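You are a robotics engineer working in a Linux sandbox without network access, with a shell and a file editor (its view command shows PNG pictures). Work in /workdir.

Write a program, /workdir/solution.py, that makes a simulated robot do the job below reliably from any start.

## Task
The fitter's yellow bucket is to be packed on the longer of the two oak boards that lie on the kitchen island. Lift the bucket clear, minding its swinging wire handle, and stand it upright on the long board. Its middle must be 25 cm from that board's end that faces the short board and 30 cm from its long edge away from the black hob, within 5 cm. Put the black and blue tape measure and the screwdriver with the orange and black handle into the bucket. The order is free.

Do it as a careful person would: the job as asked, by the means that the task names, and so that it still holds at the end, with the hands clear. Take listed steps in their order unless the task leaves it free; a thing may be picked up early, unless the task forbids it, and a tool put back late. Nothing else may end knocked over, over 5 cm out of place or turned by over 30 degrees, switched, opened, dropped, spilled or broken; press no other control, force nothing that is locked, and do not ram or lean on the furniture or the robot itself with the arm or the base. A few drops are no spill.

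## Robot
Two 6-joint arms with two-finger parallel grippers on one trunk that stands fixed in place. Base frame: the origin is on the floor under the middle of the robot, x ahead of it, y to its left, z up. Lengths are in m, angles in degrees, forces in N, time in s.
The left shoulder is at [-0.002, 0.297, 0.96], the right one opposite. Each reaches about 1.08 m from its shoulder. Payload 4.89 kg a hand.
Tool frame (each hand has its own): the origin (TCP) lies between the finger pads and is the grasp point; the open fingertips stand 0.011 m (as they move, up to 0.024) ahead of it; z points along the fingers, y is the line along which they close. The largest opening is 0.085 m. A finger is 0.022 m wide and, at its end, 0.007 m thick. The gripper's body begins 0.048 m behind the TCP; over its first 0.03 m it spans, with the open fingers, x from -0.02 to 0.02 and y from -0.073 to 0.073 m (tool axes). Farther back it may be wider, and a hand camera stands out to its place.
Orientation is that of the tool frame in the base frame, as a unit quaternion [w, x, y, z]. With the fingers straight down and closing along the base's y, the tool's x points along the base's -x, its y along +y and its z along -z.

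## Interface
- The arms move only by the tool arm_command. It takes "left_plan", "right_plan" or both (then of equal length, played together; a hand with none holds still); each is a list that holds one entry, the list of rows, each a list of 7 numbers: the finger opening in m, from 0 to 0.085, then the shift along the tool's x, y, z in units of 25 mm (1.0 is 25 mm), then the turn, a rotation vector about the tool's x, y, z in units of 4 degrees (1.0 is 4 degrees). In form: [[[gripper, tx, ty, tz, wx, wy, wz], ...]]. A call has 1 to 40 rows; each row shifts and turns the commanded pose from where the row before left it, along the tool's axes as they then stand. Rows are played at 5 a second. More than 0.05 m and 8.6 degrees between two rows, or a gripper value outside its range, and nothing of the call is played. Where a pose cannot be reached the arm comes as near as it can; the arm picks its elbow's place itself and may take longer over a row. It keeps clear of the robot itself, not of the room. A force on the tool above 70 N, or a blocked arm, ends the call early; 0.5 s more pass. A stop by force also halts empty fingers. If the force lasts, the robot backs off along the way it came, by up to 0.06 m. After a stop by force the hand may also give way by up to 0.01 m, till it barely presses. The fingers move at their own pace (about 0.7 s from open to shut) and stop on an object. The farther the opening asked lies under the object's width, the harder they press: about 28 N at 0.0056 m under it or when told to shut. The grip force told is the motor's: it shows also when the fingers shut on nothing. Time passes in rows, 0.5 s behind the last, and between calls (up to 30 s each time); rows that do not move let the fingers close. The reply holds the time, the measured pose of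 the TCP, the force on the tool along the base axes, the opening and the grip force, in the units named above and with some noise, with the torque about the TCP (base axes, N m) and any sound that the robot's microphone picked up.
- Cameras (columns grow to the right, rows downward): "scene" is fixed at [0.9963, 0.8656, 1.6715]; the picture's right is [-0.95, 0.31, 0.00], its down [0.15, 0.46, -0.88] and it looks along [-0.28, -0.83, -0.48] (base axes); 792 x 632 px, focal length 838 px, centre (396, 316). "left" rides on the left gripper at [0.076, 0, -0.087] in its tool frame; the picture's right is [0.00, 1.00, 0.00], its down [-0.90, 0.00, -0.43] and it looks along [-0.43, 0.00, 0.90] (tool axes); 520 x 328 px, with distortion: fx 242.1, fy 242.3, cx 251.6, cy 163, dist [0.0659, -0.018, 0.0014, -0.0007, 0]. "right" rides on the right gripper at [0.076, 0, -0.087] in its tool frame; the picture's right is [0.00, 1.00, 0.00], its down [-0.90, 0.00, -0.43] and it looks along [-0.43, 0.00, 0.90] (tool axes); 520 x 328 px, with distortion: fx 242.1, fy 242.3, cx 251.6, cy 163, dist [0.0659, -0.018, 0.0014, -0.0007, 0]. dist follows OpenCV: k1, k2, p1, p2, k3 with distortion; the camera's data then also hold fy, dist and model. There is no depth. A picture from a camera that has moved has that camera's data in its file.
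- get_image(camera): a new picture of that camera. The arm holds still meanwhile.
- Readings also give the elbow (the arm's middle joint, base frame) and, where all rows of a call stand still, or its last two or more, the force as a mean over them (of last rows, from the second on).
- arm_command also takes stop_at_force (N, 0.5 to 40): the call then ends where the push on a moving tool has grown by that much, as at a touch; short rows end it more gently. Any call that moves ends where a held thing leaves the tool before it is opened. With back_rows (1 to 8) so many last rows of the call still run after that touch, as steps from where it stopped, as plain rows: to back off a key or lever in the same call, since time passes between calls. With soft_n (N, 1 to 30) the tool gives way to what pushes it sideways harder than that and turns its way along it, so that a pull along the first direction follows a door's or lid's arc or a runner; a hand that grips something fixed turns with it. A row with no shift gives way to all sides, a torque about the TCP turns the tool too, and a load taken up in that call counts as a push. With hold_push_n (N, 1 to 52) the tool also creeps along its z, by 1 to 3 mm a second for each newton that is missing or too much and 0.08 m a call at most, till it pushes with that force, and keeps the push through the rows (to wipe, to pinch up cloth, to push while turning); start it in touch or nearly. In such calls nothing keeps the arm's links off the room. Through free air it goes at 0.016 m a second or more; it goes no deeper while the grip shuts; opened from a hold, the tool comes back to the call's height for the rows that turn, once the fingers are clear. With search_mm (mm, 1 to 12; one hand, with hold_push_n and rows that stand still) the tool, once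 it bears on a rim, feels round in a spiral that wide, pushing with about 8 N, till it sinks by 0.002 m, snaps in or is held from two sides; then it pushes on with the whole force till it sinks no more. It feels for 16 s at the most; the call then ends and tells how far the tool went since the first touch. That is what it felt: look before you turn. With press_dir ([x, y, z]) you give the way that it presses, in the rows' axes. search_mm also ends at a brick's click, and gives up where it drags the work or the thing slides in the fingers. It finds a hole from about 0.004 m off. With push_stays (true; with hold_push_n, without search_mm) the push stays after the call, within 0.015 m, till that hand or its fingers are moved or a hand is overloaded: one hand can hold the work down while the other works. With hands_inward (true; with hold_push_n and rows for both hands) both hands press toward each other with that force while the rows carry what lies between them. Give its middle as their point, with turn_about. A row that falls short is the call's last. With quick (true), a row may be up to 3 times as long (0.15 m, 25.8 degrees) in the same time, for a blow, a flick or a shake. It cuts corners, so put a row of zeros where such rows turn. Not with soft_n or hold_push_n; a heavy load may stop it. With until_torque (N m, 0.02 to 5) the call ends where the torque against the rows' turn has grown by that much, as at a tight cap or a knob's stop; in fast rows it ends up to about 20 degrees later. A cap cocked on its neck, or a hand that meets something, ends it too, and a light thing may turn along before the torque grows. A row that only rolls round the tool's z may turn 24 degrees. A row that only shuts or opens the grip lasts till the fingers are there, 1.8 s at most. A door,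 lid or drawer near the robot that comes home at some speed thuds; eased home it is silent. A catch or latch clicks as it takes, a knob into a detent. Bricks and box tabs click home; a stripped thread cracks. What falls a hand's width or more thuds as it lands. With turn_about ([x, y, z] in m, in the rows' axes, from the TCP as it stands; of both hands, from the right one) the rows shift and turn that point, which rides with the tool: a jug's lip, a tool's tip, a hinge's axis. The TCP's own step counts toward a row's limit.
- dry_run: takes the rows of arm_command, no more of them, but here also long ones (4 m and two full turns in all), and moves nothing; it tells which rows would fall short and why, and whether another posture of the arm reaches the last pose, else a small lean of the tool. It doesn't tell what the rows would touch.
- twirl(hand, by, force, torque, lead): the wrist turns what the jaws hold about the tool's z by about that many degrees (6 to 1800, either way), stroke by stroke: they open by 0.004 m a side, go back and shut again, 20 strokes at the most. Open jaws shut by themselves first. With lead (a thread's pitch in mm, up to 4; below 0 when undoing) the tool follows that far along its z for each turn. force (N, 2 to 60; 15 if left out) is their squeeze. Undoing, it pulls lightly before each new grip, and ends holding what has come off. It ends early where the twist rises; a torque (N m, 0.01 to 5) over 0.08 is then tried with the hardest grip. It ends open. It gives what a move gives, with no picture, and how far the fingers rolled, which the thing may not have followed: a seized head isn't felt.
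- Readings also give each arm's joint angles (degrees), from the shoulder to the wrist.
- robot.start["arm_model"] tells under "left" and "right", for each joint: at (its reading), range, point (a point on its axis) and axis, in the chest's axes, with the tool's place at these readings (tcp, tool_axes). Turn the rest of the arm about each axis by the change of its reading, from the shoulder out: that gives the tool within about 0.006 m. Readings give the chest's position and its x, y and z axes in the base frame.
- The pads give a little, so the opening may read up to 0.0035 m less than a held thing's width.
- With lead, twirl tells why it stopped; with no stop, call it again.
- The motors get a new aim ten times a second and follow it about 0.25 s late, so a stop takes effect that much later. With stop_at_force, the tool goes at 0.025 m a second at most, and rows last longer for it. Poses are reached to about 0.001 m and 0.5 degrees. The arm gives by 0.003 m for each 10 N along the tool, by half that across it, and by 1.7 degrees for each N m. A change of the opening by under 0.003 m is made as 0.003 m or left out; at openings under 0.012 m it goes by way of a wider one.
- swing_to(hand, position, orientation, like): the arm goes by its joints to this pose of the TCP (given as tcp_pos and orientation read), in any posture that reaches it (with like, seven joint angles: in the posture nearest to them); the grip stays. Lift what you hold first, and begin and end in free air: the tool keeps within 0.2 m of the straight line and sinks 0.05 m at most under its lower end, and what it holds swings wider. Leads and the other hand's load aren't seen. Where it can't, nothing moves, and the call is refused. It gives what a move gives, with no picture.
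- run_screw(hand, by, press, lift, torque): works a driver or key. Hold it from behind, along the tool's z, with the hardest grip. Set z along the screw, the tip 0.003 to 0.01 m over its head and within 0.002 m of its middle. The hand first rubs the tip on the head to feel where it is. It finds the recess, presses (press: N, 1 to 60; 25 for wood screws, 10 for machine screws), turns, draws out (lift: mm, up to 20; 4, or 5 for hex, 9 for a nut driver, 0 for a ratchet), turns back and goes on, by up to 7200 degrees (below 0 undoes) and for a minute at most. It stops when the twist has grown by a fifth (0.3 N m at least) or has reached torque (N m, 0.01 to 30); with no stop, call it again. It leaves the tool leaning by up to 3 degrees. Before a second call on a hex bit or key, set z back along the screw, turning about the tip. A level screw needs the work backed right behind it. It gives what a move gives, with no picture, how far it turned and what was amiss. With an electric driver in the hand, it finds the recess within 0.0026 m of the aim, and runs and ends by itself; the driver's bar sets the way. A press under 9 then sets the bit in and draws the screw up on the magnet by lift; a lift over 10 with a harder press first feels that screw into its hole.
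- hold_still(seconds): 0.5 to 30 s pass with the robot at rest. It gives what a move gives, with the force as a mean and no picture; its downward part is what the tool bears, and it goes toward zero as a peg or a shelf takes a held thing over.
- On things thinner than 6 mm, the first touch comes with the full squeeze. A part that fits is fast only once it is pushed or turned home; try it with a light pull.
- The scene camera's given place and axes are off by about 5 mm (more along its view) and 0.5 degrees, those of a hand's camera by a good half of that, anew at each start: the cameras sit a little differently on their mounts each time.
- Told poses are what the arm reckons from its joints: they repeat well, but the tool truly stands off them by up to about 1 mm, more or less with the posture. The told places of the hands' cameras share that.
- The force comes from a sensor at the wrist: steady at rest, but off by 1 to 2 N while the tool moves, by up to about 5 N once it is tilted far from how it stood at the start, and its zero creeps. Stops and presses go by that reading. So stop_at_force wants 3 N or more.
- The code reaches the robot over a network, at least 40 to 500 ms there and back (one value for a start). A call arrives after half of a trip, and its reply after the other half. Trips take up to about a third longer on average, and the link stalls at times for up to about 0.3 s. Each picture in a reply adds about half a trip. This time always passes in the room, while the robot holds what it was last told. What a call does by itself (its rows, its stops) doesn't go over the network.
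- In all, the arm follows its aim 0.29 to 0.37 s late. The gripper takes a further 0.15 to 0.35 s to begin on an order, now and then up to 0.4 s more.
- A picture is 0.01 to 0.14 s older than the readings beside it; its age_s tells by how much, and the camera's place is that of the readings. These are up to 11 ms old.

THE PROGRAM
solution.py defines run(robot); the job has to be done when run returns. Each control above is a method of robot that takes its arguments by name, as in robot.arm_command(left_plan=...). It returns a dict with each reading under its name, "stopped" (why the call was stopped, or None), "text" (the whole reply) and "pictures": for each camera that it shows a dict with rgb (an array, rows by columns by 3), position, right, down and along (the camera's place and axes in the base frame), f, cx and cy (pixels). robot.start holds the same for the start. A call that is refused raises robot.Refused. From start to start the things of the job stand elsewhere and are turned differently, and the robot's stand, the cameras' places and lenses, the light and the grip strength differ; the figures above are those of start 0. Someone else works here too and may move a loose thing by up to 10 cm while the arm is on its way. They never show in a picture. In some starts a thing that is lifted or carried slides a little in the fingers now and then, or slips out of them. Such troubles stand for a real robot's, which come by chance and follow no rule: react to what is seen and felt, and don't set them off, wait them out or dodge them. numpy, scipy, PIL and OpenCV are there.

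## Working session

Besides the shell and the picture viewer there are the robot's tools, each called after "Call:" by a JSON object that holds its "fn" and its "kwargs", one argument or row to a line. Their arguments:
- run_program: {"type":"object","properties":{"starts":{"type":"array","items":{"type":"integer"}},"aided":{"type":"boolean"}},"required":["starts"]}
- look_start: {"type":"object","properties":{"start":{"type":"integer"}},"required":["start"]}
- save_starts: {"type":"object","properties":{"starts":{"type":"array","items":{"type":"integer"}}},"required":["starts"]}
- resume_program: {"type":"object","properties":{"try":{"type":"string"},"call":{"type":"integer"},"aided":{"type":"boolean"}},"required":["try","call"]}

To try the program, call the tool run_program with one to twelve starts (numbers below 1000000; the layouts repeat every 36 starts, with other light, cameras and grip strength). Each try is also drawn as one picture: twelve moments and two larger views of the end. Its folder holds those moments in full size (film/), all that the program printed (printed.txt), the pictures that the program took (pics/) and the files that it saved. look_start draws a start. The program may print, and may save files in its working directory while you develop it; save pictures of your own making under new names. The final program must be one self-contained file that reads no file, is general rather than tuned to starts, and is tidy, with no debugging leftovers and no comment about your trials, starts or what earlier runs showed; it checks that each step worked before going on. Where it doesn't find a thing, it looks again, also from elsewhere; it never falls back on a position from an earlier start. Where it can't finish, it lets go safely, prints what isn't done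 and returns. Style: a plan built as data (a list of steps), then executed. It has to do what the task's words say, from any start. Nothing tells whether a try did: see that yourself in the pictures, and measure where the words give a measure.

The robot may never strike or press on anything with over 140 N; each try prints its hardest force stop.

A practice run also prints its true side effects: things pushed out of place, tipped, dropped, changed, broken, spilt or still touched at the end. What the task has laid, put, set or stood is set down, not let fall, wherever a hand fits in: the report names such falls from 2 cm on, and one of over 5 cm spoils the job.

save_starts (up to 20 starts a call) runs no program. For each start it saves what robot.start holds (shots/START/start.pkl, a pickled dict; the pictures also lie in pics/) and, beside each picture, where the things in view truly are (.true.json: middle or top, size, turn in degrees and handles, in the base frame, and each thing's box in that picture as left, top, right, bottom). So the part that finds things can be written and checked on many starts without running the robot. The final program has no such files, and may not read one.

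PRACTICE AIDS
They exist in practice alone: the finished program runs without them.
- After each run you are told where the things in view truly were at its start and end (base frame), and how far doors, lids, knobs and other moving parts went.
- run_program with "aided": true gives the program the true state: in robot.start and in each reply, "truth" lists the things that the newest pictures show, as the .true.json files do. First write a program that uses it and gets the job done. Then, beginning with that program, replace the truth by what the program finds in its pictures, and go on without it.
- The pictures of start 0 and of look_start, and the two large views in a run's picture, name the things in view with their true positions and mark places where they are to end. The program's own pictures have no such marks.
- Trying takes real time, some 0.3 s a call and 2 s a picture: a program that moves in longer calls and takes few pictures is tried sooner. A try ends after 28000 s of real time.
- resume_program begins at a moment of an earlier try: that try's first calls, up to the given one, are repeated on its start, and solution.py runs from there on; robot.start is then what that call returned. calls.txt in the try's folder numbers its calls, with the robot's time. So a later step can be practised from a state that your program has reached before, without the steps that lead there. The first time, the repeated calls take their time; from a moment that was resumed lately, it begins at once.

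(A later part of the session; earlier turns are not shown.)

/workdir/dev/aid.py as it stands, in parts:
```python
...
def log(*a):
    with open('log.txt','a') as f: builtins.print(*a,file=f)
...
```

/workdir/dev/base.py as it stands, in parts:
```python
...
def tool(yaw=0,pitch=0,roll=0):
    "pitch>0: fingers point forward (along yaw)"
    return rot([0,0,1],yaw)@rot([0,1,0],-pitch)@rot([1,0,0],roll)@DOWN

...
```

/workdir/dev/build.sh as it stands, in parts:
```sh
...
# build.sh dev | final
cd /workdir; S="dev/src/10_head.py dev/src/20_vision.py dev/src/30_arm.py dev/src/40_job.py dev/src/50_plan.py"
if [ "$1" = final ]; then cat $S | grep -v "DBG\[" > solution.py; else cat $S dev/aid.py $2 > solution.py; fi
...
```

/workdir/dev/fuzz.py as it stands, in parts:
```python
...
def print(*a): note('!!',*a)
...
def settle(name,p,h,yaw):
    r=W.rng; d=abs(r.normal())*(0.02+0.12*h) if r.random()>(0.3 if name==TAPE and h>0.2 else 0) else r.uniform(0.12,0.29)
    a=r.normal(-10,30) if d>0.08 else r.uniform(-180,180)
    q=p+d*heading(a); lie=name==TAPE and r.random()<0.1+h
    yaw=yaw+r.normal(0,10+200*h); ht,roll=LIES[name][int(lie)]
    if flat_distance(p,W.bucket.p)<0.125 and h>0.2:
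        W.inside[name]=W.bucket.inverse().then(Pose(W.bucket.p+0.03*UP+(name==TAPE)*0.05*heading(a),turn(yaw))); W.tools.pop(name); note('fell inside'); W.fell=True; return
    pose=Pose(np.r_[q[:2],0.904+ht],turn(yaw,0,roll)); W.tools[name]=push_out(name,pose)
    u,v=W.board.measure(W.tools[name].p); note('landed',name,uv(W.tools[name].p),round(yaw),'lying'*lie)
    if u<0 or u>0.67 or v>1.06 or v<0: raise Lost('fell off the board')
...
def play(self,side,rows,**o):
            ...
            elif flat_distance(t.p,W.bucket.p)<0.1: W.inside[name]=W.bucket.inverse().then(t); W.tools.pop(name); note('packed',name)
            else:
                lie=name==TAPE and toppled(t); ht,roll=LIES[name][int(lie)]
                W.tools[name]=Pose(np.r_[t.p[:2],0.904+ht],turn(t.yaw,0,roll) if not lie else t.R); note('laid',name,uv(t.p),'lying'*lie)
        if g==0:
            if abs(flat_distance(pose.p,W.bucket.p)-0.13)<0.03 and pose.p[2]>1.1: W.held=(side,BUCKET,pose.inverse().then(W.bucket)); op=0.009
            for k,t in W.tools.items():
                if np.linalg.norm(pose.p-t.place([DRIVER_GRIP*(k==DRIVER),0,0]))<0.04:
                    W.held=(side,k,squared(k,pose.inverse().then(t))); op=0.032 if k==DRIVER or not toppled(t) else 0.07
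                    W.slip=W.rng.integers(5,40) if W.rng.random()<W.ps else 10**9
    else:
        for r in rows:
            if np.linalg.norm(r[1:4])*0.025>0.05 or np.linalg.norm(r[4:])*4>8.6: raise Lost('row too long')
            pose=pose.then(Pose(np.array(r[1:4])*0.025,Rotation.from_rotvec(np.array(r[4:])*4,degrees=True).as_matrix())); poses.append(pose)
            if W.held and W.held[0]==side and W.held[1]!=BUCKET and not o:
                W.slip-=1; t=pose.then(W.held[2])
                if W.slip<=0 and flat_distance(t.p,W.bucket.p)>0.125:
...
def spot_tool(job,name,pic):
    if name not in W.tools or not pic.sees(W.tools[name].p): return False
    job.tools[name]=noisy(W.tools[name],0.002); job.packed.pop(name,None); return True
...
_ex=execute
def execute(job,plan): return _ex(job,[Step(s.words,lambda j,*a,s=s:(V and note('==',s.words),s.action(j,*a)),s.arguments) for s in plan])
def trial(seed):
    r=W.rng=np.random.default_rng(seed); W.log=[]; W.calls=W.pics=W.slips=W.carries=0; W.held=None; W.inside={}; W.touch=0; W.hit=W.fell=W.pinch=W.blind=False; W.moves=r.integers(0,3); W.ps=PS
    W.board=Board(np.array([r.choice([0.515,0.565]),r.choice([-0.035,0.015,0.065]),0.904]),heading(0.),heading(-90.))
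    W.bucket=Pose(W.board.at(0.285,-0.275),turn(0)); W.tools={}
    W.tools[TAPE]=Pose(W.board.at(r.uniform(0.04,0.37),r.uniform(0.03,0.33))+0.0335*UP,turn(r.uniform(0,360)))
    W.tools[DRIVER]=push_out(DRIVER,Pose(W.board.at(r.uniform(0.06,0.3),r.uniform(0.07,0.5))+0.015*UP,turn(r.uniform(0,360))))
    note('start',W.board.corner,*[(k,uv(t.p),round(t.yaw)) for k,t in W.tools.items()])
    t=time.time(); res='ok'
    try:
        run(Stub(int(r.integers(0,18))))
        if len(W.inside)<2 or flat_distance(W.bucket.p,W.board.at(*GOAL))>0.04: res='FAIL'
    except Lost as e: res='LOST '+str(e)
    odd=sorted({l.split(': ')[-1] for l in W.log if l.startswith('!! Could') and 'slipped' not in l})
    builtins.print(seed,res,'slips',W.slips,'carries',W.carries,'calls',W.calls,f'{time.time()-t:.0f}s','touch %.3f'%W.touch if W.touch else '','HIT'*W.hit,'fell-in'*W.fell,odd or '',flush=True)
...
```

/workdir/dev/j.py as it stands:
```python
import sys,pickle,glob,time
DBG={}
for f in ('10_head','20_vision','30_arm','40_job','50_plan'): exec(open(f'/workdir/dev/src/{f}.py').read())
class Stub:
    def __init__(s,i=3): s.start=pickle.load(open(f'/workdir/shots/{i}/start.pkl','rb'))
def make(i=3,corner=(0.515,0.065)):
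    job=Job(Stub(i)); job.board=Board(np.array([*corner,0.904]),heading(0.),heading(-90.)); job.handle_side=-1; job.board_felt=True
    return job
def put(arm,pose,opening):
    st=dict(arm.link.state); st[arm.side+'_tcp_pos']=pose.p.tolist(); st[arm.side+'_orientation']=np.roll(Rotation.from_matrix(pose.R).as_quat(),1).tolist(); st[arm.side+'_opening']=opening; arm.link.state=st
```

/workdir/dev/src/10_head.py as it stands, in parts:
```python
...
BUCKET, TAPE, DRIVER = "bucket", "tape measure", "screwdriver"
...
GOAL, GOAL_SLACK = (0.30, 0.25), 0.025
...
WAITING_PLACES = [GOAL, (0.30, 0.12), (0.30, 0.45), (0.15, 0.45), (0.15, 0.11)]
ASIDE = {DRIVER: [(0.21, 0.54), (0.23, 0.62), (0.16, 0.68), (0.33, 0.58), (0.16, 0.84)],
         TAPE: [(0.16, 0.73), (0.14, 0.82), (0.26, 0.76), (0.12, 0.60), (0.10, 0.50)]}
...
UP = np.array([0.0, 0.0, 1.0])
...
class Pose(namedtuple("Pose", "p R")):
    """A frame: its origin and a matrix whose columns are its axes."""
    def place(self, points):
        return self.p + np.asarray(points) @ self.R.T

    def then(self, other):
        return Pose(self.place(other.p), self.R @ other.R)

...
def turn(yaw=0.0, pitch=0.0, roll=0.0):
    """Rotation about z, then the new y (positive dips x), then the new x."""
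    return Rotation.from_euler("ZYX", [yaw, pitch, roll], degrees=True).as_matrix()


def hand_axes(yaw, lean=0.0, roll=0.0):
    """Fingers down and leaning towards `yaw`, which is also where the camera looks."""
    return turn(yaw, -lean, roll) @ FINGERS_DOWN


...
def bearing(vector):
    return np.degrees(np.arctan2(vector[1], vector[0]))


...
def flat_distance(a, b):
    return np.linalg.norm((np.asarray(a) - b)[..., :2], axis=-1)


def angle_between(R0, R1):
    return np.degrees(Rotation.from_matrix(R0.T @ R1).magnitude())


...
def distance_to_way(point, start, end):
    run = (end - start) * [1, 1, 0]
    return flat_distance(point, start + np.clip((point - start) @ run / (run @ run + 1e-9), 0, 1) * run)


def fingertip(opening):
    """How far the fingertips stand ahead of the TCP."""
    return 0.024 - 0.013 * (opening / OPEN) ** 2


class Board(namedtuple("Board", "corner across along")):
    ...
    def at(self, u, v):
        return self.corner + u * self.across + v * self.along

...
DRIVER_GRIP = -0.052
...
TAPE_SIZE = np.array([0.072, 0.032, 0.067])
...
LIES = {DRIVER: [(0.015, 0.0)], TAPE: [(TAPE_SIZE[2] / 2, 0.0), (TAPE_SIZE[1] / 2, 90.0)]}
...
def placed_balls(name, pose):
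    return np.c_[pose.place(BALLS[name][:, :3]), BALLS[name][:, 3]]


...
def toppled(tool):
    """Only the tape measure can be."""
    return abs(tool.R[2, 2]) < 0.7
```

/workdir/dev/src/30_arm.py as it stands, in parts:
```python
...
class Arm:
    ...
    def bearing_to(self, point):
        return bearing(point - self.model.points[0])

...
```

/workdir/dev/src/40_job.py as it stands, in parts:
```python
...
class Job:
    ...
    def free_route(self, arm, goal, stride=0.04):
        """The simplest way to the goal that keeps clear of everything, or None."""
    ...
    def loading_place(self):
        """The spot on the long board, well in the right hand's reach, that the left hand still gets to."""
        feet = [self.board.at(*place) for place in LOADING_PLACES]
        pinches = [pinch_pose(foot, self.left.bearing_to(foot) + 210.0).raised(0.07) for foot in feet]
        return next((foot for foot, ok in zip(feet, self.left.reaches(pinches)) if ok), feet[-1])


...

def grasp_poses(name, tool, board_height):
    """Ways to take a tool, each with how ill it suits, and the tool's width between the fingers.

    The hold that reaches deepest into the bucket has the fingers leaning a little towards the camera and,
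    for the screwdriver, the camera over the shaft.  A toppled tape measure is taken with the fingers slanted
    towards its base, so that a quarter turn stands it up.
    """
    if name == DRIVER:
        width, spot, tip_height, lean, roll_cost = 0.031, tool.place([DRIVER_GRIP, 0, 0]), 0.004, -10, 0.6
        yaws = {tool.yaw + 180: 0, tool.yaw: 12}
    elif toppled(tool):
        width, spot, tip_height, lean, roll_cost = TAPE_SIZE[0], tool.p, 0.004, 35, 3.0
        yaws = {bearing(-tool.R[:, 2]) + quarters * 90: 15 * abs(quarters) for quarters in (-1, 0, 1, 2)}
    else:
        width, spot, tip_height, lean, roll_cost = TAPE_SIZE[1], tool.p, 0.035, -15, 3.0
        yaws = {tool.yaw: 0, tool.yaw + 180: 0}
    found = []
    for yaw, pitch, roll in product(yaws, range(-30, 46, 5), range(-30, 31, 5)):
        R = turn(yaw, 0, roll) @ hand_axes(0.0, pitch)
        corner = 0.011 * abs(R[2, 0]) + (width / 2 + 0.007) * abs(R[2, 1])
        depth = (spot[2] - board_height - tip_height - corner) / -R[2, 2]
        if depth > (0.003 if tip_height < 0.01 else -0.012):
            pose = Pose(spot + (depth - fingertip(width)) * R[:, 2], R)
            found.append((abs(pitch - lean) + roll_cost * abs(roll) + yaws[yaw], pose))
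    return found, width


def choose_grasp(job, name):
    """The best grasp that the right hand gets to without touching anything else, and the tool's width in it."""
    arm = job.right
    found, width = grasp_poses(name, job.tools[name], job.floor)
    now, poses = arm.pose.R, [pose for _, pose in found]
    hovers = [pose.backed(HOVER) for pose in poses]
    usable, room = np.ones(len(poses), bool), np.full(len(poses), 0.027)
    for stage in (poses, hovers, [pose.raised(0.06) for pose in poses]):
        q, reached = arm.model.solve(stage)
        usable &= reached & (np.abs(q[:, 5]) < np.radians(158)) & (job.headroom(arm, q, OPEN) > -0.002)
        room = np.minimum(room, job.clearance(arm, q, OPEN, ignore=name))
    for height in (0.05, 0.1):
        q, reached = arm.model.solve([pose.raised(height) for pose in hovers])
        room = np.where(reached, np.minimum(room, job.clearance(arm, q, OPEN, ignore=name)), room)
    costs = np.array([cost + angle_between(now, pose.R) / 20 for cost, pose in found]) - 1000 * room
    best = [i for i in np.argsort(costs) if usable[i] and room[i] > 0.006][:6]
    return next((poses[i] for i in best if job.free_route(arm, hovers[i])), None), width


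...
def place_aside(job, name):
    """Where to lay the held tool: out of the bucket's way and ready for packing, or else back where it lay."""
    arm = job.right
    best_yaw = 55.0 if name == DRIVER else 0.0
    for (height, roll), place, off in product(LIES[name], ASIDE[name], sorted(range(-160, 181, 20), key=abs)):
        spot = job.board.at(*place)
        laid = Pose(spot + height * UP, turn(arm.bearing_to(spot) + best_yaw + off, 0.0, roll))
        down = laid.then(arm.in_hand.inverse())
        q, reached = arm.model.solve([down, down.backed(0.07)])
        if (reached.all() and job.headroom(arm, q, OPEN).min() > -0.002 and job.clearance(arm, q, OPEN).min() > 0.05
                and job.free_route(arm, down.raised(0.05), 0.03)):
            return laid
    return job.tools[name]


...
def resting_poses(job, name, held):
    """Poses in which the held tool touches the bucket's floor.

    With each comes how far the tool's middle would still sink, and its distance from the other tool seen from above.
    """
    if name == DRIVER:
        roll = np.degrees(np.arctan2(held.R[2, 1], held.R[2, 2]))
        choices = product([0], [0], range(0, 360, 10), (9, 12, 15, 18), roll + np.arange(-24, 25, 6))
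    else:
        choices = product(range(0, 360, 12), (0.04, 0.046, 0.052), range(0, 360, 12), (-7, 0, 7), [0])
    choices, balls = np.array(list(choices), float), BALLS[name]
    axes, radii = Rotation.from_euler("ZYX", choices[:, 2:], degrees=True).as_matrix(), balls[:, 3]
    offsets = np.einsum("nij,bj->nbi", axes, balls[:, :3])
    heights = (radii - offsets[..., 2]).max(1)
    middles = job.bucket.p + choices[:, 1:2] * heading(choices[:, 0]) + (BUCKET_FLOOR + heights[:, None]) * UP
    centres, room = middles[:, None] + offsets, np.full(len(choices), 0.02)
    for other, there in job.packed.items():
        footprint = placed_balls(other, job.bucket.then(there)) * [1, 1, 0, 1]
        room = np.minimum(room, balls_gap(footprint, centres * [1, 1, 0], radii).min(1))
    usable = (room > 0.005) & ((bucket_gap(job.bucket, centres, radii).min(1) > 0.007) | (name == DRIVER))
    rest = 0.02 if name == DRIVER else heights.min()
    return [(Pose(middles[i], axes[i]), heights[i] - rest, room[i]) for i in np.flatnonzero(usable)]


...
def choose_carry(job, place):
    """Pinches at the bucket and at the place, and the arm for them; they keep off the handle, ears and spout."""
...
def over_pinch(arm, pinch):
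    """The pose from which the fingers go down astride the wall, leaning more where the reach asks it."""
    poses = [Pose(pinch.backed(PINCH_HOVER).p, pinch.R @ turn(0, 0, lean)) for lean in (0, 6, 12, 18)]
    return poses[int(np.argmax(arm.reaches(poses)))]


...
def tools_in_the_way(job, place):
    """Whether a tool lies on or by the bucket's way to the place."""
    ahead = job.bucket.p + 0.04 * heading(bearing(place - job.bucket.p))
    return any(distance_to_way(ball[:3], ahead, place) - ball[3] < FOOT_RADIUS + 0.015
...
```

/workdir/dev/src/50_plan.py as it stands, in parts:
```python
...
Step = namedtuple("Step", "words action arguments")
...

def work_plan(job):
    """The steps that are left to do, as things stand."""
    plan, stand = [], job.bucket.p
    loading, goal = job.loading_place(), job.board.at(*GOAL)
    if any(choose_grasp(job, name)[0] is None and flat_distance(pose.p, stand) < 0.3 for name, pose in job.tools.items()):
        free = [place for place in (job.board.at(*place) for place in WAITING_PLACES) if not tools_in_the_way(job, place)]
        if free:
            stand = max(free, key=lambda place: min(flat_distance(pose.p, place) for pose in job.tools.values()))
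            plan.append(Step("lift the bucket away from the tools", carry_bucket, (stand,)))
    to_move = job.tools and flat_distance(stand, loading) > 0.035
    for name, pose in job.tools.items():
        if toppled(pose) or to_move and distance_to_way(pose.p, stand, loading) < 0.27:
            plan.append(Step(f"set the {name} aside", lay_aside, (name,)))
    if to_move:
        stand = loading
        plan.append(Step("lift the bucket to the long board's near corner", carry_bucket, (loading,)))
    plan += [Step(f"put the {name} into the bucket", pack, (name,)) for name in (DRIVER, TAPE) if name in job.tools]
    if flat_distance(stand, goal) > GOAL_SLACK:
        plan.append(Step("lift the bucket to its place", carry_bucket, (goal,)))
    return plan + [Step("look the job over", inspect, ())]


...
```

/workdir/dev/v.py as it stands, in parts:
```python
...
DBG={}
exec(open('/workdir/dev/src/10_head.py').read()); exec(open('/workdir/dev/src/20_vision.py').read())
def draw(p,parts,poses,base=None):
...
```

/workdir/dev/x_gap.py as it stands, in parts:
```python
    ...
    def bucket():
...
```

```bash
cd /workdir && sed -i "s/'lying'\*lie/'lying'*int(lie)/g" dev/fuzz.py; export OMP_NUM_THREADS=1 OPENBLAS_NUM_THREADS=1; (timeout 560 python3 dev/fuzz.py 0 25 > /tmp/f0.txt 2>&1 &) ; timeout 560 python3 dev/fuzz.py 25 50 > /tmp/f1.txt 2>&1; sleep 5; cat /tmp/f0.txt /tmp/f1.txt | cut -c1-220 | tail -52
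```

```text
0 ok slips 2 carries 2 calls 98 7s    
1 ok slips 5 carries 2 calls 119 12s    
2 FAIL slips 1 carries 0 calls 204 20s    ['the screwdriver could not be taken.']
3 ok slips 0 carries 2 calls 78 5s    
4 ok slips 5 carries 3 calls 157 17s    
5 FAIL slips 1 carries 0 calls 203 21s    ['the screwdriver could not be taken.']
6 ok slips 2 carries 2 calls 95 8s    
7 ok slips 3 carries 2 calls 108 9s    
8 ok slips 1 carries 2 calls 77 5s    
9 ok slips 0 carries 2 calls 79 5s    
10 ok slips 4 carries 3 calls 113 10s    ['the bucket does not stand where it was to.']
11 ok slips 1 carries 2 calls 78 6s    
12 ok slips 6 carries 4 calls 186 16s    
13 FAIL slips 0 carries 0 calls 196 19s    ['the screwdriver could not be taken.']
14 ok slips 6 carries 2 calls 220 36s    ['the hand finds no way into the bucket with the screwdriver.', 'the screwdriver could not be taken.', 'the screwdriver lies where the hand cannot take it.']
15 ok slips 2 carries 2 calls 101 7s    
16 ok slips 2 carries 2 calls 109 8s    
17 ok slips 2 carries 3 calls 110 9s    ['the hand finds no way into the bucket with the tape measure.']
18 ok slips 0 carries 2 calls 77 5s    
19 ok slips 1 carries 2 calls 89 7s    
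20 ok slips 7 carries 2 calls 160 17s    ['the screwdriver lies where the hand cannot take it.']
21 ok slips 7 carries 2 calls 165 17s    ['the screwdriver could not be taken.']
22 ok slips 2 carries 2 calls 98 7s    
23 ok slips 4 carries 2 calls 118 9s    
24 ok slips 1 carries 2 calls 89 6s    
25 ok slips 5 carries 2 calls 148 15s    
26 ok slips 1 carries 2 calls 108 9s    ['the screwdriver could not be taken.']
27 ok slips 1 carries 2 calls 85 6s    
28 FAIL slips 0 carries 1 calls 196 19s    ['the screwdriver could not be taken.']
29 ok slips 5 carries 2 calls 149 16s    ['the tape measure has to be stood up first.']
30 FAIL slips 4 carries 1 calls 246 25s    ['the screwdriver could not be taken.']
31 ok slips 1 carries 2 calls 86 6s    
32 ok slips 5 carries 2 calls 119 11s    
33 ok slips 2 carries 2 calls 106 9s    
34 ok slips 1 carries 2 calls 80 6s    
35 ok slips 7 carries 2 calls 174 16s    ['the tape measure has to be stood up first.']
36 ok slips 3 carries 2 calls 109 8s    
37 ok slips 1 carries 2 calls 90 8s    ['the right hand has no free way.']
38 FAIL slips 2 carries 1 calls 235 23s    ['the screwdriver could not be taken.']
39 FAIL slips 3 carries 1 calls 232 22s    ['the screwdriver could not be taken.']
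40 ok slips 6 carries 2 calls 139 13s    
41 ok slips 2 carries 2 calls 89 7s    
42 ok slips 7 carries 2 calls 146 12s    
43 ok slips 2 carries 2 calls 106 8s    ['the tape measure has to be stood up first.']
44 FAIL slips 2 carries 2 calls 227 23s    ['the screwdriver could not be taken.']
45 ok slips 7 carries 2 calls 153 14s    
46 ok slips 0 carries 2 calls 87 6s    
47 ok slips 6 carries 2 calls 164 17s    ['the tape measure has to be stood up first.']
48 ok slips 2 carries 2 calls 99 7s    
49 FAIL slips 0 carries 0 calls 205 20s    ['the screwdriver could not be taken.']
```

```bash
cd /workdir && sed -i "s/not pic.sees(W.tools\[name\].p): return False/not pic.sees(W.tools[name].place([DRIVER_GRIP*(name==DRIVER),0,0])): return False/" dev/fuzz.py; export OMP_NUM_THREADS=1 OPENBLAS_NUM_THREADS=1; (timeout 560 python3 dev/fuzz.py 0 45 > /tmp/f0.txt 2>&1 &) ; timeout 560 python3 dev/fuzz.py 45 90 > /tmp/f1.txt 2>&1; sleep 5; cat /tmp/f0.txt /tmp/f1.txt | wc -l;  cat /tmp/f0.txt /tmp/f1.txt | grep -v "ok.*s *$" | cut -c1-220 | tail -52
```

```text
83
10 ok slips 4 carries 3 calls 113 10s    ['the bucket does not stand where it was to.']
14 ok slips 6 carries 2 calls 152 18s    ['the right hand has no free way.']
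17 ok slips 2 carries 3 calls 110 9s    ['the hand finds no way into the bucket with the tape measure.']
20 ok slips 3 carries 2 calls 125 12s    ['the screwdriver lies where the hand cannot take it.']
28 ok slips 9 carries 4 calls 217 22s    ['the tape measure has to be stood up first.']
29 ok slips 5 carries 2 calls 149 16s    ['the tape measure has to be stood up first.']
37 ok slips 1 carries 2 calls 90 9s    ['the right hand has no free way.']
52 FAIL slips 1 carries 7 calls 57 6s    ['neither hand reaches both the bucket and its place.']
65 ok slips 2 carries 2 calls 109 8s    ['the tape measure has to be stood up first.']
66 ok slips 8 carries 3 calls 160 14s touch -0.012   
79 FAIL slips 2 carries 1 calls 69 7s    ['the screwdriver lies where the hand cannot take it.']
82 ok slips 1 carries 3 calls 91 6s    ['the bucket does not stand where it was to.']
86 ok slips 4 carries 2 calls 108 11s    ['the hand finds no way into the bucket with the tape measure.']
89 ok slips 3 carries 3 calls 132 13s    ['the hand finds no way into the bucket with the tape measure.']
```

```bash
cd /workdir && export OMP_NUM_THREADS=1 OPENBLAS_NUM_THREADS=1; tail -n 3 /tmp/f0.txt | cut -c1-200; for s in 52 79 66; do python3 dev/fuzz.py $s $((s+1)) 0.5 -v | grep -v "== f" | awk '!seen[$0]++' | cut -c1-140; done
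```

```text
36 ok slips 3 carries 2 calls 109 8s    
37 ok slips 1 carries 2 calls 90 9s    ['the right hand has no free way.']
38 ok slips 6 carries 2 calls 126 12s    
start [ 0.565 -0.035  0.904] ('tape measure', (0.21, 0.03), -162) ('screwdriver', (0.29, 0.24), 6)
moved bucket (0.38, -0.31)
moved bucket (0.43, -0.25)
== set the tape measure aside
landed tape measure (0.25, 0.46) 68 
!! Could not set the tape measure aside: the tape measure has slipped out of the right hand.
== set the screwdriver aside
laid screwdriver (0.21, 0.54) 
== lift the bucket to the long board's near corner
!! Could not lift the bucket to the long board's near corner: neither hand reaches both the bucket and its place.
== draw the hands back
!! Not done: the tape measure is not in the bucket; the screwdriver is not in the bucket; the bucket does not stand at its place on the long
52 FAIL slips 1 carries 7 calls 57 6s    ['neither hand reaches both the bucket and its place.']
start [0.565 0.065 0.904] ('tape measure', (0.34, 0.04), 31) ('screwdriver', (0.09, 0.28), 135)
== set the tape measure aside
landed tape measure (0.19, 0.54) 2 
!! Could not set the tape measure aside: the tape measure has slipped out of the right hand.
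== set the screwdriver aside
laid screwdriver (0.23, 0.62) 
== lift the bucket to the long board's near corner
bucket stands (0.15, 0.25)
== put the screwdriver into the bucket
landed screwdriver (0.23, 0.61) -25 
!! Could not put the screwdriver into the bucket: the screwdriver has slipped out of the right hand.
!! Could not put the screwdriver into the bucket: the screwdriver lies where the hand cannot take it.
== draw the hands back
!! Not done: the tape measure is not in the bucket; the screwdriver is not in the bucket; the bucket does not stand at its place on the long
79 FAIL slips 2 carries 1 calls 69 8s    ['the screwdriver lies where the hand cannot take it.']
start [ 0.565 -0.035  0.904] ('tape measure', (0.06, 0.22), 170) ('screwdriver', (0.26, 0.11), 158)
== set the tape measure aside
landed tape measure (0.06, 0.29) 163 
!! Could not set the tape measure aside: the tape measure has slipped out of the right hand.
landed tape measure (0.13, 0.64) 31 lying
landed tape measure (0.16, 0.73) -35 
== set the screwdriver aside
laid screwdriver (0.21, 0.54) 
== lift the bucket to the long board's near corner
bucket stands (0.15, 0.16)
== put the screwdriver into the bucket
landed screwdriver (0.29, 0.4) 45 
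!! Could not put the screwdriver into the bucket: the screwdriver has slipped out of the right hand.
landed screwdriver (0.23, 0.45) 73 
moved tape measure (0.24, 0.74)
packed screwdriver
== put the tape measure into the bucket
moved bucket (0.14, 0.25)
landed tape measure (0.17, 0.51) 87 
!! Could not put the tape measure into the bucket: the tape measure has slipped out of the right hand.
TOUCH bucket -0.012
landed tape measure (0.14, 0.55) 64 lying
landed tape measure (0.16, 0.68) -1 
packed tape measure
== lift the bucket to its place
bucket stands (0.3, 0.25)
== look the job over
== draw the hands back
!! The packed bucket stands at its place.
66 ok slips 8 carries 3 calls 160 15s touch -0.012   
```

```bash
cd /workdir && cat > dev/t10.py <<'EOF'
exec(open('/workdir/dev/j.py').read())
what=sys.argv[1]
if what=='b':
  for corner in ((0.565,0.065),(0.565,-0.035),(0.515,0.065)):
    job=make(3,corner); print(corner)
    for du in (0.11,0.08,0.04,0,-0.1):
        row=''
        for dv in (-0.11,-0.06,0,0.06,0.11):
          n=0
          for yaw in (-30,0,30):
            job.bucket=Pose(job.board.at(0.285+du,-0.275+dv),turn(yaw))
            try: p,e,arm=choose_carry(job,job.loading_place()); n+=job.free_route(arm,over_pinch(arm,p)) is not None
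            except Setback: pass
          row+=f' {n}'
        print(' ',du,row)
else:
  job=make(3,(0.565,0.065)); job.bucket=Pose(job.board.at(0.285,-0.275),turn(0))
  for name,lie in ((TAPE,0),(TAPE,1),(DRIVER,0)):
    print(name,lie)
    for u in (0.56,0.5,0.44,0.38):
        row=''
        for v in (0.0,0.1,0.3,0.5,0.7,0.85,1.0):
            n=0
            for yaw in range(0,360 if name==DRIVER else 180,45 if name==DRIVER else 23):
                h,r=LIES[name][lie]; job.tools={name:Pose(job.board.at(u,v)+h*UP,turn(yaw,0,r))}; n+=choose_grasp(job,name)[0] is not None
            row+=f' {n}'
        print(' ',u,row)
EOF
export OMP_NUM_THREADS=1 OPENBLAS_NUM_THREADS=1; python3 dev/t10.py b > /tmp/b.txt & python3 dev/t10.py t; wait; cat /tmp/b.txt
```

```text
tape measure 0
  0.56  0 0 0 0 0 0 0
  0.5  0 0 4 4 3 0 0
  0.44  0 3 8 8 8 3 0
  0.38  4 8 8 8 8 8 3
tape measure 1
  0.56  0 0 0 0 0 0 0
  0.5  0 0 8 8 8 0 0
  0.44  0 6 8 8 8 8 0
  0.38  8 8 8 8 8 8 8
screwdriver 0
  0.56  0 0 1 1 1 0 0
  0.5  0 2 2 4 2 2 0
  0.44  2 2 6 8 6 2 2
  0.38  3 6 8 8 8 6 2
(0.565, 0.065)
  0.11  2 2 2 2 2
  0.08  2 3 3 3 3
  0.04  3 3 3 3 3
  0  3 3 3 3 3
  -0.1  3 3 3 3 3
(0.565, -0.035)
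  0.11  2 2 2 2 2
  0.08  3 3 3 3 2
  0.04  3 3 3 3 3
  0  3 3 3 3 3
  -0.1  3 3 3 3 3
(0.515, 0.065)
  0.11  3 3 3 3 3
  0.08  3 3 3 3 3
  0.04  3 3 3 3 3
  0  3 3 3 3 3
  -0.1  3 3 3 3 3
```

```bash
cd /workdir && cat > dev/moves.py <<'EOF'
import sys,re,glob,numpy as np
for d in sys.argv[1:]:
    try: L=open(d+'/log.txt').read().split('\n')
    except: continue
    T={}; step=''; handled=set()
    for l in L:
        if l.startswith('=='): step=l
        if re.search(r"\bw 0\.0[0-3]\d* \{\} *$",l): handled.add('tape m' if 'tape' in step and 'set' in step or 'put the tape' in step else 'cross ' if 'screwd' in step else 'bucket'); 
        m=re.match(r"\s+pic (\d+) (\w+) (\[.*?\]) (\{.*\})",l)
        if m:
            t=eval(m[4])
            for k,n in t.items():
                if k in T and k not in handled and 'bucket' not in handled:
                    dv=np.array(n[0][:2])-T[k][0][:2]
                    if np.hypot(*dv)>0.02: print(d[-11:],k,T[k][0][:2],'->',n[0][:2],'yaw',T[k][1],n[1],'|d| %.0f'%(np.hypot(*dv)*100),step[3:30])
                elif k in T and k not in handled and k!='bucket':
                    dv=np.array(n[0][:2])-T[k][0][:2]
                    if np.hypot(*dv)>0.02: print(d[-11:],k,T[k][0][:2],'->',n[0][:2],'yaw',T[k][1],n[1],'|d| %.0f'%(np.hypot(*dv)*100),step[3:30],'late')
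            T.update(t)
EOF
python3 dev/moves.py runs/0*
```

```text
/008_start0 tape m [0.757, -0.282] -> [0.676, -0.765] yaw -43.0 -29.0 |d| 49 lay_aside ['tape measure'] late
/008_start0 tape m [0.676, -0.765] -> [0.643, -0.223] yaw -29.0 -15.0 |d| 54 pack ['tape measure'] late
/008_start0 tape m [0.639, -0.223] -> [0.795, -0.252] yaw -14.0 -14.0 |d| 16 carry_bucket [array([ 0.815 late
/009_start1 tape m [0.7, -0.12] -> [0.725, -0.665] yaw 161.0 -20.0 |d| 55 lay_aside ['tape measure'] late
/009_start1 tape m [0.725, -0.665] -> [0.713, -0.15] yaw -20.0 -30.0 |d| 52 pack ['tape measure'] late
/009_start1 tape m [0.704, -0.15] -> [0.856, -0.148] yaw -29.0 -29.0 |d| 15 carry_bucket [array([ 0.865 late
009_start10 tape m [0.818, -0.096] -> [0.674, -0.714] yaw 130.0 -25.0 |d| 63 lay_aside ['tape measure'] late
009_start10 tape m [0.674, -0.714] -> [0.641, -0.194] yaw -25.0 -30.0 |d| 52 pack ['tape measure'] late
009_start10 tape m [0.639, -0.195] -> [0.791, -0.192] yaw -29.0 -28.0 |d| 15 carry_bucket [array([ 0.815 late
009_start12 tape m [0.696, -0.106] -> [0.676, -0.715] yaw 179.0 -26.0 |d| 61 lay_aside ['tape measure'] late
009_start12 tape m [0.676, -0.715] -> [0.639, -0.197] yaw -26.0 -30.0 |d| 52 pack ['tape measure'] late
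009_start12 tape m [0.639, -0.195] -> [0.794, -0.189] yaw -31.0 -26.0 |d| 16 carry_bucket [array([ 0.815 late
/009_start2 tape m [0.74, 0.02] -> [0.674, -0.667] yaw 96.0 -22.0 |d| 69 lay_aside ['tape measure'] late
/009_start4 tape m [0.615, -0.035] -> [0.726, -0.714] yaw -127.0 -24.0 |d| 69 lay_aside ['tape measure'] late
/009_start4 tape m [0.726, -0.714] -> [0.696, -0.169] yaw -24.0 -30.0 |d| 55 pack ['tape measure'] late
/009_start4 tape m [0.687, -0.164] -> [0.842, -0.19] yaw -29.0 -28.0 |d| 16 carry_bucket [array([ 0.865 late
/009_start5 tape m [0.564, -0.146] -> [0.675, -0.766] yaw -109.0 -29.0 |d| 63 lay_aside ['tape measure'] late
/009_start5 cross  [0.7, -0.426] -> [0.62, -0.396] yaw 13.0 13.0 |d| 9 lay_aside ['screwdriver'] late
/009_start5 tape m [0.675, -0.766] -> [0.64, -0.214] yaw -29.0 -30.0 |d| 55 pack ['tape measure'] late
/009_start5 tape m [0.634, -0.214] -> [0.791, -0.242] yaw -29.0 -28.0 |d| 16 carry_bucket [array([ 0.815 late
/009_start8 tape m [0.705, -0.146] -> [0.675, -0.767] yaw 52.0 -29.0 |d| 62 lay_aside ['tape measure'] late
/009_start8 tape m [0.675, -0.767] -> [0.664, -0.295] yaw -29.0 30.0 |d| 47 pack ['tape measure'] late
/009_start8 tape m [0.658, -0.298] -> [0.808, -0.324] yaw 31.0 31.0 |d| 15 carry_bucket [array([ 0.815 late
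/010_start1 tape m [0.7, -0.12] -> [0.719, -0.668] yaw 161.0 159.0 |d| 55 lay the tape measure aside  late
010_start11 tape m [0.801, -0.033] -> [0.674, -0.663] yaw -70.0 158.0 |d| 64 lay the tape measure aside  late
010_start11 cross  [0.611, -0.006] -> [0.566, -0.074] yaw -75.0 -80.0 |d| 8 lay the screwdriver aside 2 late
/012_start0 tape m [0.757, -0.282] -> [0.669, -0.762] yaw -43.0 151.0 |d| 49 lay the tape measure aside  late
/012_start2 tape m [0.74, 0.021] -> [0.674, -0.66] yaw 93.0 -21.0 |d| 68 lay the tape measure aside  late
/012_start3 tape m [0.763, -0.119] -> [0.672, -0.663] yaw 16.0 -21.0 |d| 55 lay the tape measure aside  late
/012_start4 tape m [0.615, -0.035] -> [0.721, -0.709] yaw -127.0 156.0 |d| 68 lay the tape measure aside  late
/012_start5 tape m [0.564, -0.146] -> [0.67, -0.761] yaw -109.0 150.0 |d| 62 lay the tape measure aside  late
/012_start6 tape m [0.785, -0.187] -> [0.673, -0.764] yaw -17.0 -26.0 |d| 59 find the bucket 130.1 late
/017_start3 cross  [0.72, -0.471] -> [0.667, -0.181] yaw -4.0 75.0 |d| 29 d 144.0 late
/017_start3 tape m [0.672, -0.663] -> [0.627, -0.171] yaw -21.0 45.0 |d| 49 t 196.5 late
/017_start3 tape m [0.629, -0.172] -> [0.777, -0.181] yaw 46.0 39.0 |d| 15 b 247.0 late
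/017_start3 cross  [0.659, -0.178] -> [0.807, -0.19] yaw 75.0 68.0 |d| 15 b 247.0 late
/018_start2 cross  [0.626, -0.375] -> [0.704, -0.426] yaw 43.0 35.0 |d| 9 set the screwdriver aside 7
/019_start9 cross  [0.577, -0.22] -> [0.597, -0.294] yaw -109.0 -106.0 |d| 8 set the screwdriver aside 6
020_start10 cross  [0.683, -0.373] -> [0.697, -0.454] yaw -97.0 -96.0 |d| 8 set the screwdriver aside 8
020_start13 bucket [0.85, 0.24] -> [0.872, 0.288] yaw 0.0 -3.0 |d| 5 lift the bucket to the long
020_start14 bucket [0.85, 0.29] -> [0.932, 0.294] yaw 0.0 -12.0 |d| 8 lift the bucket to the long
020_start17 cross  [0.607, -0.126] -> [0.664, -0.105] yaw -57.0 -58.0 |d| 6 set the screwdriver aside 7
/021_start9 cross  [0.577, -0.22] -> [0.659, -0.196] yaw -109.0 -113.0 |d| 9 set the screwdriver aside 6
```

```bash
cd /workdir && cp dev/src/40_job.py /tmp/40_keep.py && python3 - <<'EOF'
J='/workdir/dev/src/40_job.py'
s=open(J).read()
a=s.index('def grasp_poses'); b=s.index('def choose_grasp')
s=s[:a]+'''def grasp_poses(name, tool, board_height):
    """Ways to take a tool: how ill each suits, the hand's pose and the tool's width between the fingers.

    The hold that reaches deepest into the bucket has the fingers leaning a little towards the camera and,
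    for the screwdriver, the camera over the shaft.  A toppled tape measure is taken with the fingers slanted
    towards its base, so that a quarter turn stands it up.
    """
    if name == DRIVER:
        spot, lean, roll_cost = tool.place([DRIVER_GRIP, 0, 0]), -10, 0.6
        holds = [(tool.yaw + 180, 0, 0.031, 0.004), (tool.yaw, 12, 0.031, 0.004)]
    elif toppled(tool):
        spot, lean, roll_cost = tool.p, 35, 3.0
        holds = [(bearing(-tool.R[:, 2]) + off, abs(off) / 6, TAPE_SIZE[0], 0.004) for off in (-90, 0, 90, 180)]
    else:
        spot, lean, roll_cost = tool.p, -15, 3.0
        holds = [(tool.yaw + off, 0, TAPE_SIZE[1], 0.035) for off in (0, 180)]
        holds += [(tool.yaw + off, 100, TAPE_SIZE[0], 0.012) for off in (-90, 90)]
    found = []
    for (yaw, cost, width, tip_height), pitch, roll in product(holds, range(-30, 61, 5), range(-30, 31, 5)):
        R = turn(yaw, 0, roll) @ hand_axes(0.0, pitch)
        corner = 0.011 * abs(R[2, 0]) + (width / 2 + 0.007) * abs(R[2, 1])
        depth = min(0.025, (spot[2] - board_height - tip_height - corner) / -R[2, 2])
        if depth > (0.003 if tip_height < 0.02 else -0.012):
            pose = Pose(spot + (depth - fingertip(width)) * R[:, 2], R)
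            found.append((cost + abs(pitch - lean) + roll_cost * abs(roll), pose, width))
    return zip(*found)


'''+s[b:]
s=s.replace('''    found, width = grasp_poses(name, job.tools[name], job.floor)
    now, poses = arm.pose.R, [pose for _, pose in found]
    hovers = [''','''    costs, poses, widths = grasp_poses(name, job.tools[name], job.floor)
    now, hovers = arm.pose.R, [''')
s=s.replace('''    costs = np.array([cost + angle_between(now, pose.R) / 20 for cost, pose in found]) - 1000 * room
''','''    costs = costs + np.array([angle_between(now, pose.R) / 20 for pose in poses]) - 1000 * room
''')
s=s.replace('''    return next((poses[i] for i in best if job.free_route(arm, hovers[i])), None), width
''','''    return next(((poses[i], widths[i]) for i in best if job.free_route(arm, hovers[i])), (None, None))
''')
open(J,'w').write(s)
EOF
export OMP_NUM_THREADS=1 OPENBLAS_NUM_THREADS=1; time python3 dev/t10.py t
```

```text
tape measure 0
  0.56  0 0 2 3 0 0 0
  0.5  0 3 8 8 7 3 0
  0.44  3 8 8 8 8 8 2
  0.38  8 8 8 8 8 8 8
tape measure 1
  0.56  0 0 0 0 0 0 0
  0.5  0 0 8 8 8 0 0
  0.44  0 6 8 8 8 8 0
  0.38  8 8 8 8 8 8 8
screwdriver 0
  0.56  0 0 1 1 1 0 0
  0.5  0 2 2 4 2 2 0
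  0.44  2 2 6 8 6 2 2
  0.38  3 6 8 8 8 6 2
real	1m24.796s
user	1m23.684s
sys	0m0.772s
```

```bash
cd /workdir && python3 - <<'EOF'
def sub(f,a,b):
    s=open(f).read(); assert s.count(a)==1,(f,a,s.count(a)); open(f,'w').write(s.replace(a,b))
H,V,A,J,P='dev/src/10_head.py','dev/src/20_vision.py','dev/src/30_arm.py','dev/src/40_job.py','dev/src/50_plan.py'
sub(J,'min(0.025, (spot[2] - board_height - tip_height - corner) / -R[2, 2])','(spot[2] - board_height - tip_height - corner) / -R[2, 2]')
sub(J,'''    best_yaw = 55.0 if name == DRIVER else 0.0
    for (height, roll), place, off in product(LIES[name], ASIDE[name], sorted(range(-160, 181, 20), key=abs)):
        spot = job.board.at(*place)
''','''    best_yaw = 55.0 if name == DRIVER else 0.0
    others = [pose.p for other, pose in job.tools.items() if other != name]
    spots = sorted((job.board.at(*place) for place in ASIDE[name]),
                   key=lambda spot: -min([0.17] + [flat_distance(spot, other) for other in others]))
    for (height, roll), spot, off in product(LIES[name], spots, sorted(range(-160, 181, 20), key=abs)):
''')
sub(J,'''    for other, there in job.packed.items():
        footprint = placed_balls(other, job.bucket.then(there)) * [1, 1, 0, 1]
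''','''    others = {other: job.bucket.then(there) for other, there in job.packed.items()}
    if name == TAPE:
        others.setdefault(DRIVER, Pose(job.bucket.p, turn(job.right.bearing_to(job.bucket.p) + 45.0)))
    for other, there in others.items():
        footprint = placed_balls(other, there) * [1, 1, 0, 1]
''')
s=open(P).read()
a=s.index('def work_plan'); b=s.index('def execute')
s=s[:a]+'''def waiting_place(job):
    """A place for the bucket, with a free way to it, that is as far from the tools as can be; or None."""
    places = [job.board.at(*place) for place in WAITING_PLACES]
    return max((place for place in places if not tools_in_the_way(job, place)), default=None,
               key=lambda place: min(flat_distance(pose.p, place) for pose in job.tools.values()))


def work_plan(job):
    """The steps that are left to do, as things stand."""
    plan, stand, loading, goal = [], job.bucket.p, job.loading_place(), job.board.at(*GOAL)
    hemmed_in = {name: pose.p for name, pose in job.tools.items() if choose_grasp(job, name)[0] is None}
    if any(flat_distance(spot, stand) < 0.3 for spot in hemmed_in.values()) and waiting_place(job) is not None:
        stand = waiting_place(job)
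        plan.append(Step("lift the bucket away from the tools", carry_bucket, (stand,)))
    to_move = job.tools and flat_distance(stand, loading) > 0.035
    for name in sorted(job.tools, key=hemmed_in.__contains__):
        pose = job.tools[name]
        hems_in = any(other != name and flat_distance(pose.p, spot) < 0.22 for other, spot in hemmed_in.items())
        if toppled(pose) or hems_in or to_move and distance_to_way(pose.p, stand, loading) < 0.27:
            plan.append(Step(f"set the {name} aside", lay_aside, (name,)))
    if to_move:
        stand = loading
        plan.append(Step("lift the bucket to the long board's near corner", carry_bucket, (loading,)))
    plan += [Step(f"put the {name} into the bucket", pack, (name,)) for name in (DRIVER, TAPE) if name in job.tools]
    if flat_distance(stand, goal) > GOAL_SLACK:
        plan.append(Step("lift the bucket to its place", carry_bucket, (goal,)))
    return plan + [Step("look the job over", inspect, ())]


'''+s[b:]
open(P,'w').write(s)
sub('dev/fuzz.py',"op=0.032 if k==DRIVER or not toppled(t) else 0.07","op=0.032 if k==DRIVER or abs(t.R[:,1]@pose.R[:,1])>0.7 else 0.07")
sub('dev/fuzz.py',"W.moves=r.integers(0,3)","W.moves=int(r.integers(0,3)>0)")
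EOF
export OMP_NUM_THREADS=1 OPENBLAS_NUM_THREADS=1; (timeout 1700 python3 dev/fuzz.py 50 170 > /tmp/f0.txt 2>&1 &) ; (timeout 1700 python3 dev/fuzz.py 170 290 > /tmp/f1.txt 2>&1; sleep 20; cat /tmp/f0.txt /tmp/f1.txt | wc -l;  cat /tmp/f0.txt /tmp/f1.txt | grep -v "ok.*s *$" | grep -v "stood up first.'\]" | cut -c1-220 | tail -52)
```

```text
Still running in the background as job /tmp/bash_jobs.1000/3b44c4bf169e (pid 2610).
```

```bash
cat /tmp/bash_jobs.1000/3b44c4bf169e/stdout | tail -40; cat /tmp/bash_jobs.1000/3b44c4bf169e/stderr | tail; wc -l /workdir/dev/src/*.py /tmp/f0.txt /tmp/f1.txt
```

```text
240
96 ok slips 1 carries 2 calls 93 9s    ['the screwdriver lies where the hand cannot take it.']
100 ok slips 3 carries 3 calls 101 10s    ['the bucket does not stand where it was to.']
102 ok slips 2 carries 3 calls 102 9s    ['the job is not yet as asked.']
104 ok slips 5 carries 2 calls 140 19s    ['the right hand has no free way.']
115 ok slips 5 carries 2 calls 145 19s    ['the hand finds no way into the bucket with the tape measure.']
119 FAIL slips 6 carries 2 calls 340 27s  HIT  ['the job is not yet as asked.']
122 ok slips 5 carries 2 calls 151 16s    ['the hand finds no way into the bucket with the screwdriver.']
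124 ok slips 3 carries 2 calls 127 13s    ['the hand finds no way into the bucket with the tape measure.']
133 ok slips 0 carries 2 calls 83 8s    ['the right hand has no free way.']
164 ok slips 8 carries 2 calls 159 22s    ['the right hand has no free way.']
165 ok slips 7 carries 2 calls 154 20s    ['the screwdriver lies where the hand cannot take it.']
197 ok slips 1 carries 2 calls 76 8s    ['the hand finds no way into the bucket with the screwdriver.']
229 ok slips 2 carries 3 calls 113 10s    ['the bucket does not stand where it was to.']
242 ok slips 2 carries 3 calls 123 9s    ['the bucket does not stand where it was to.']
248 LOST fell off the board slips 0 carries 0 calls 11 2s    
254 ok slips 5 carries 2 calls 152 16s    ['the right hand has no free way.']
256 ok slips 1 carries 2 calls 94 10s    ['the screwdriver lies where the hand cannot take it.']
274 ok slips 7 carries 4 calls 197 21s    ['the hand finds no way into the bucket with the screwdriver.']
  180 /workdir/dev/src/10_head.py
  361 /workdir/dev/src/20_vision.py
  210 /workdir/dev/src/30_arm.py
  615 /workdir/dev/src/40_job.py
   99 /workdir/dev/src/50_plan.py
  120 /tmp/f0.txt
  120 /tmp/f1.txt
 1705 total
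```

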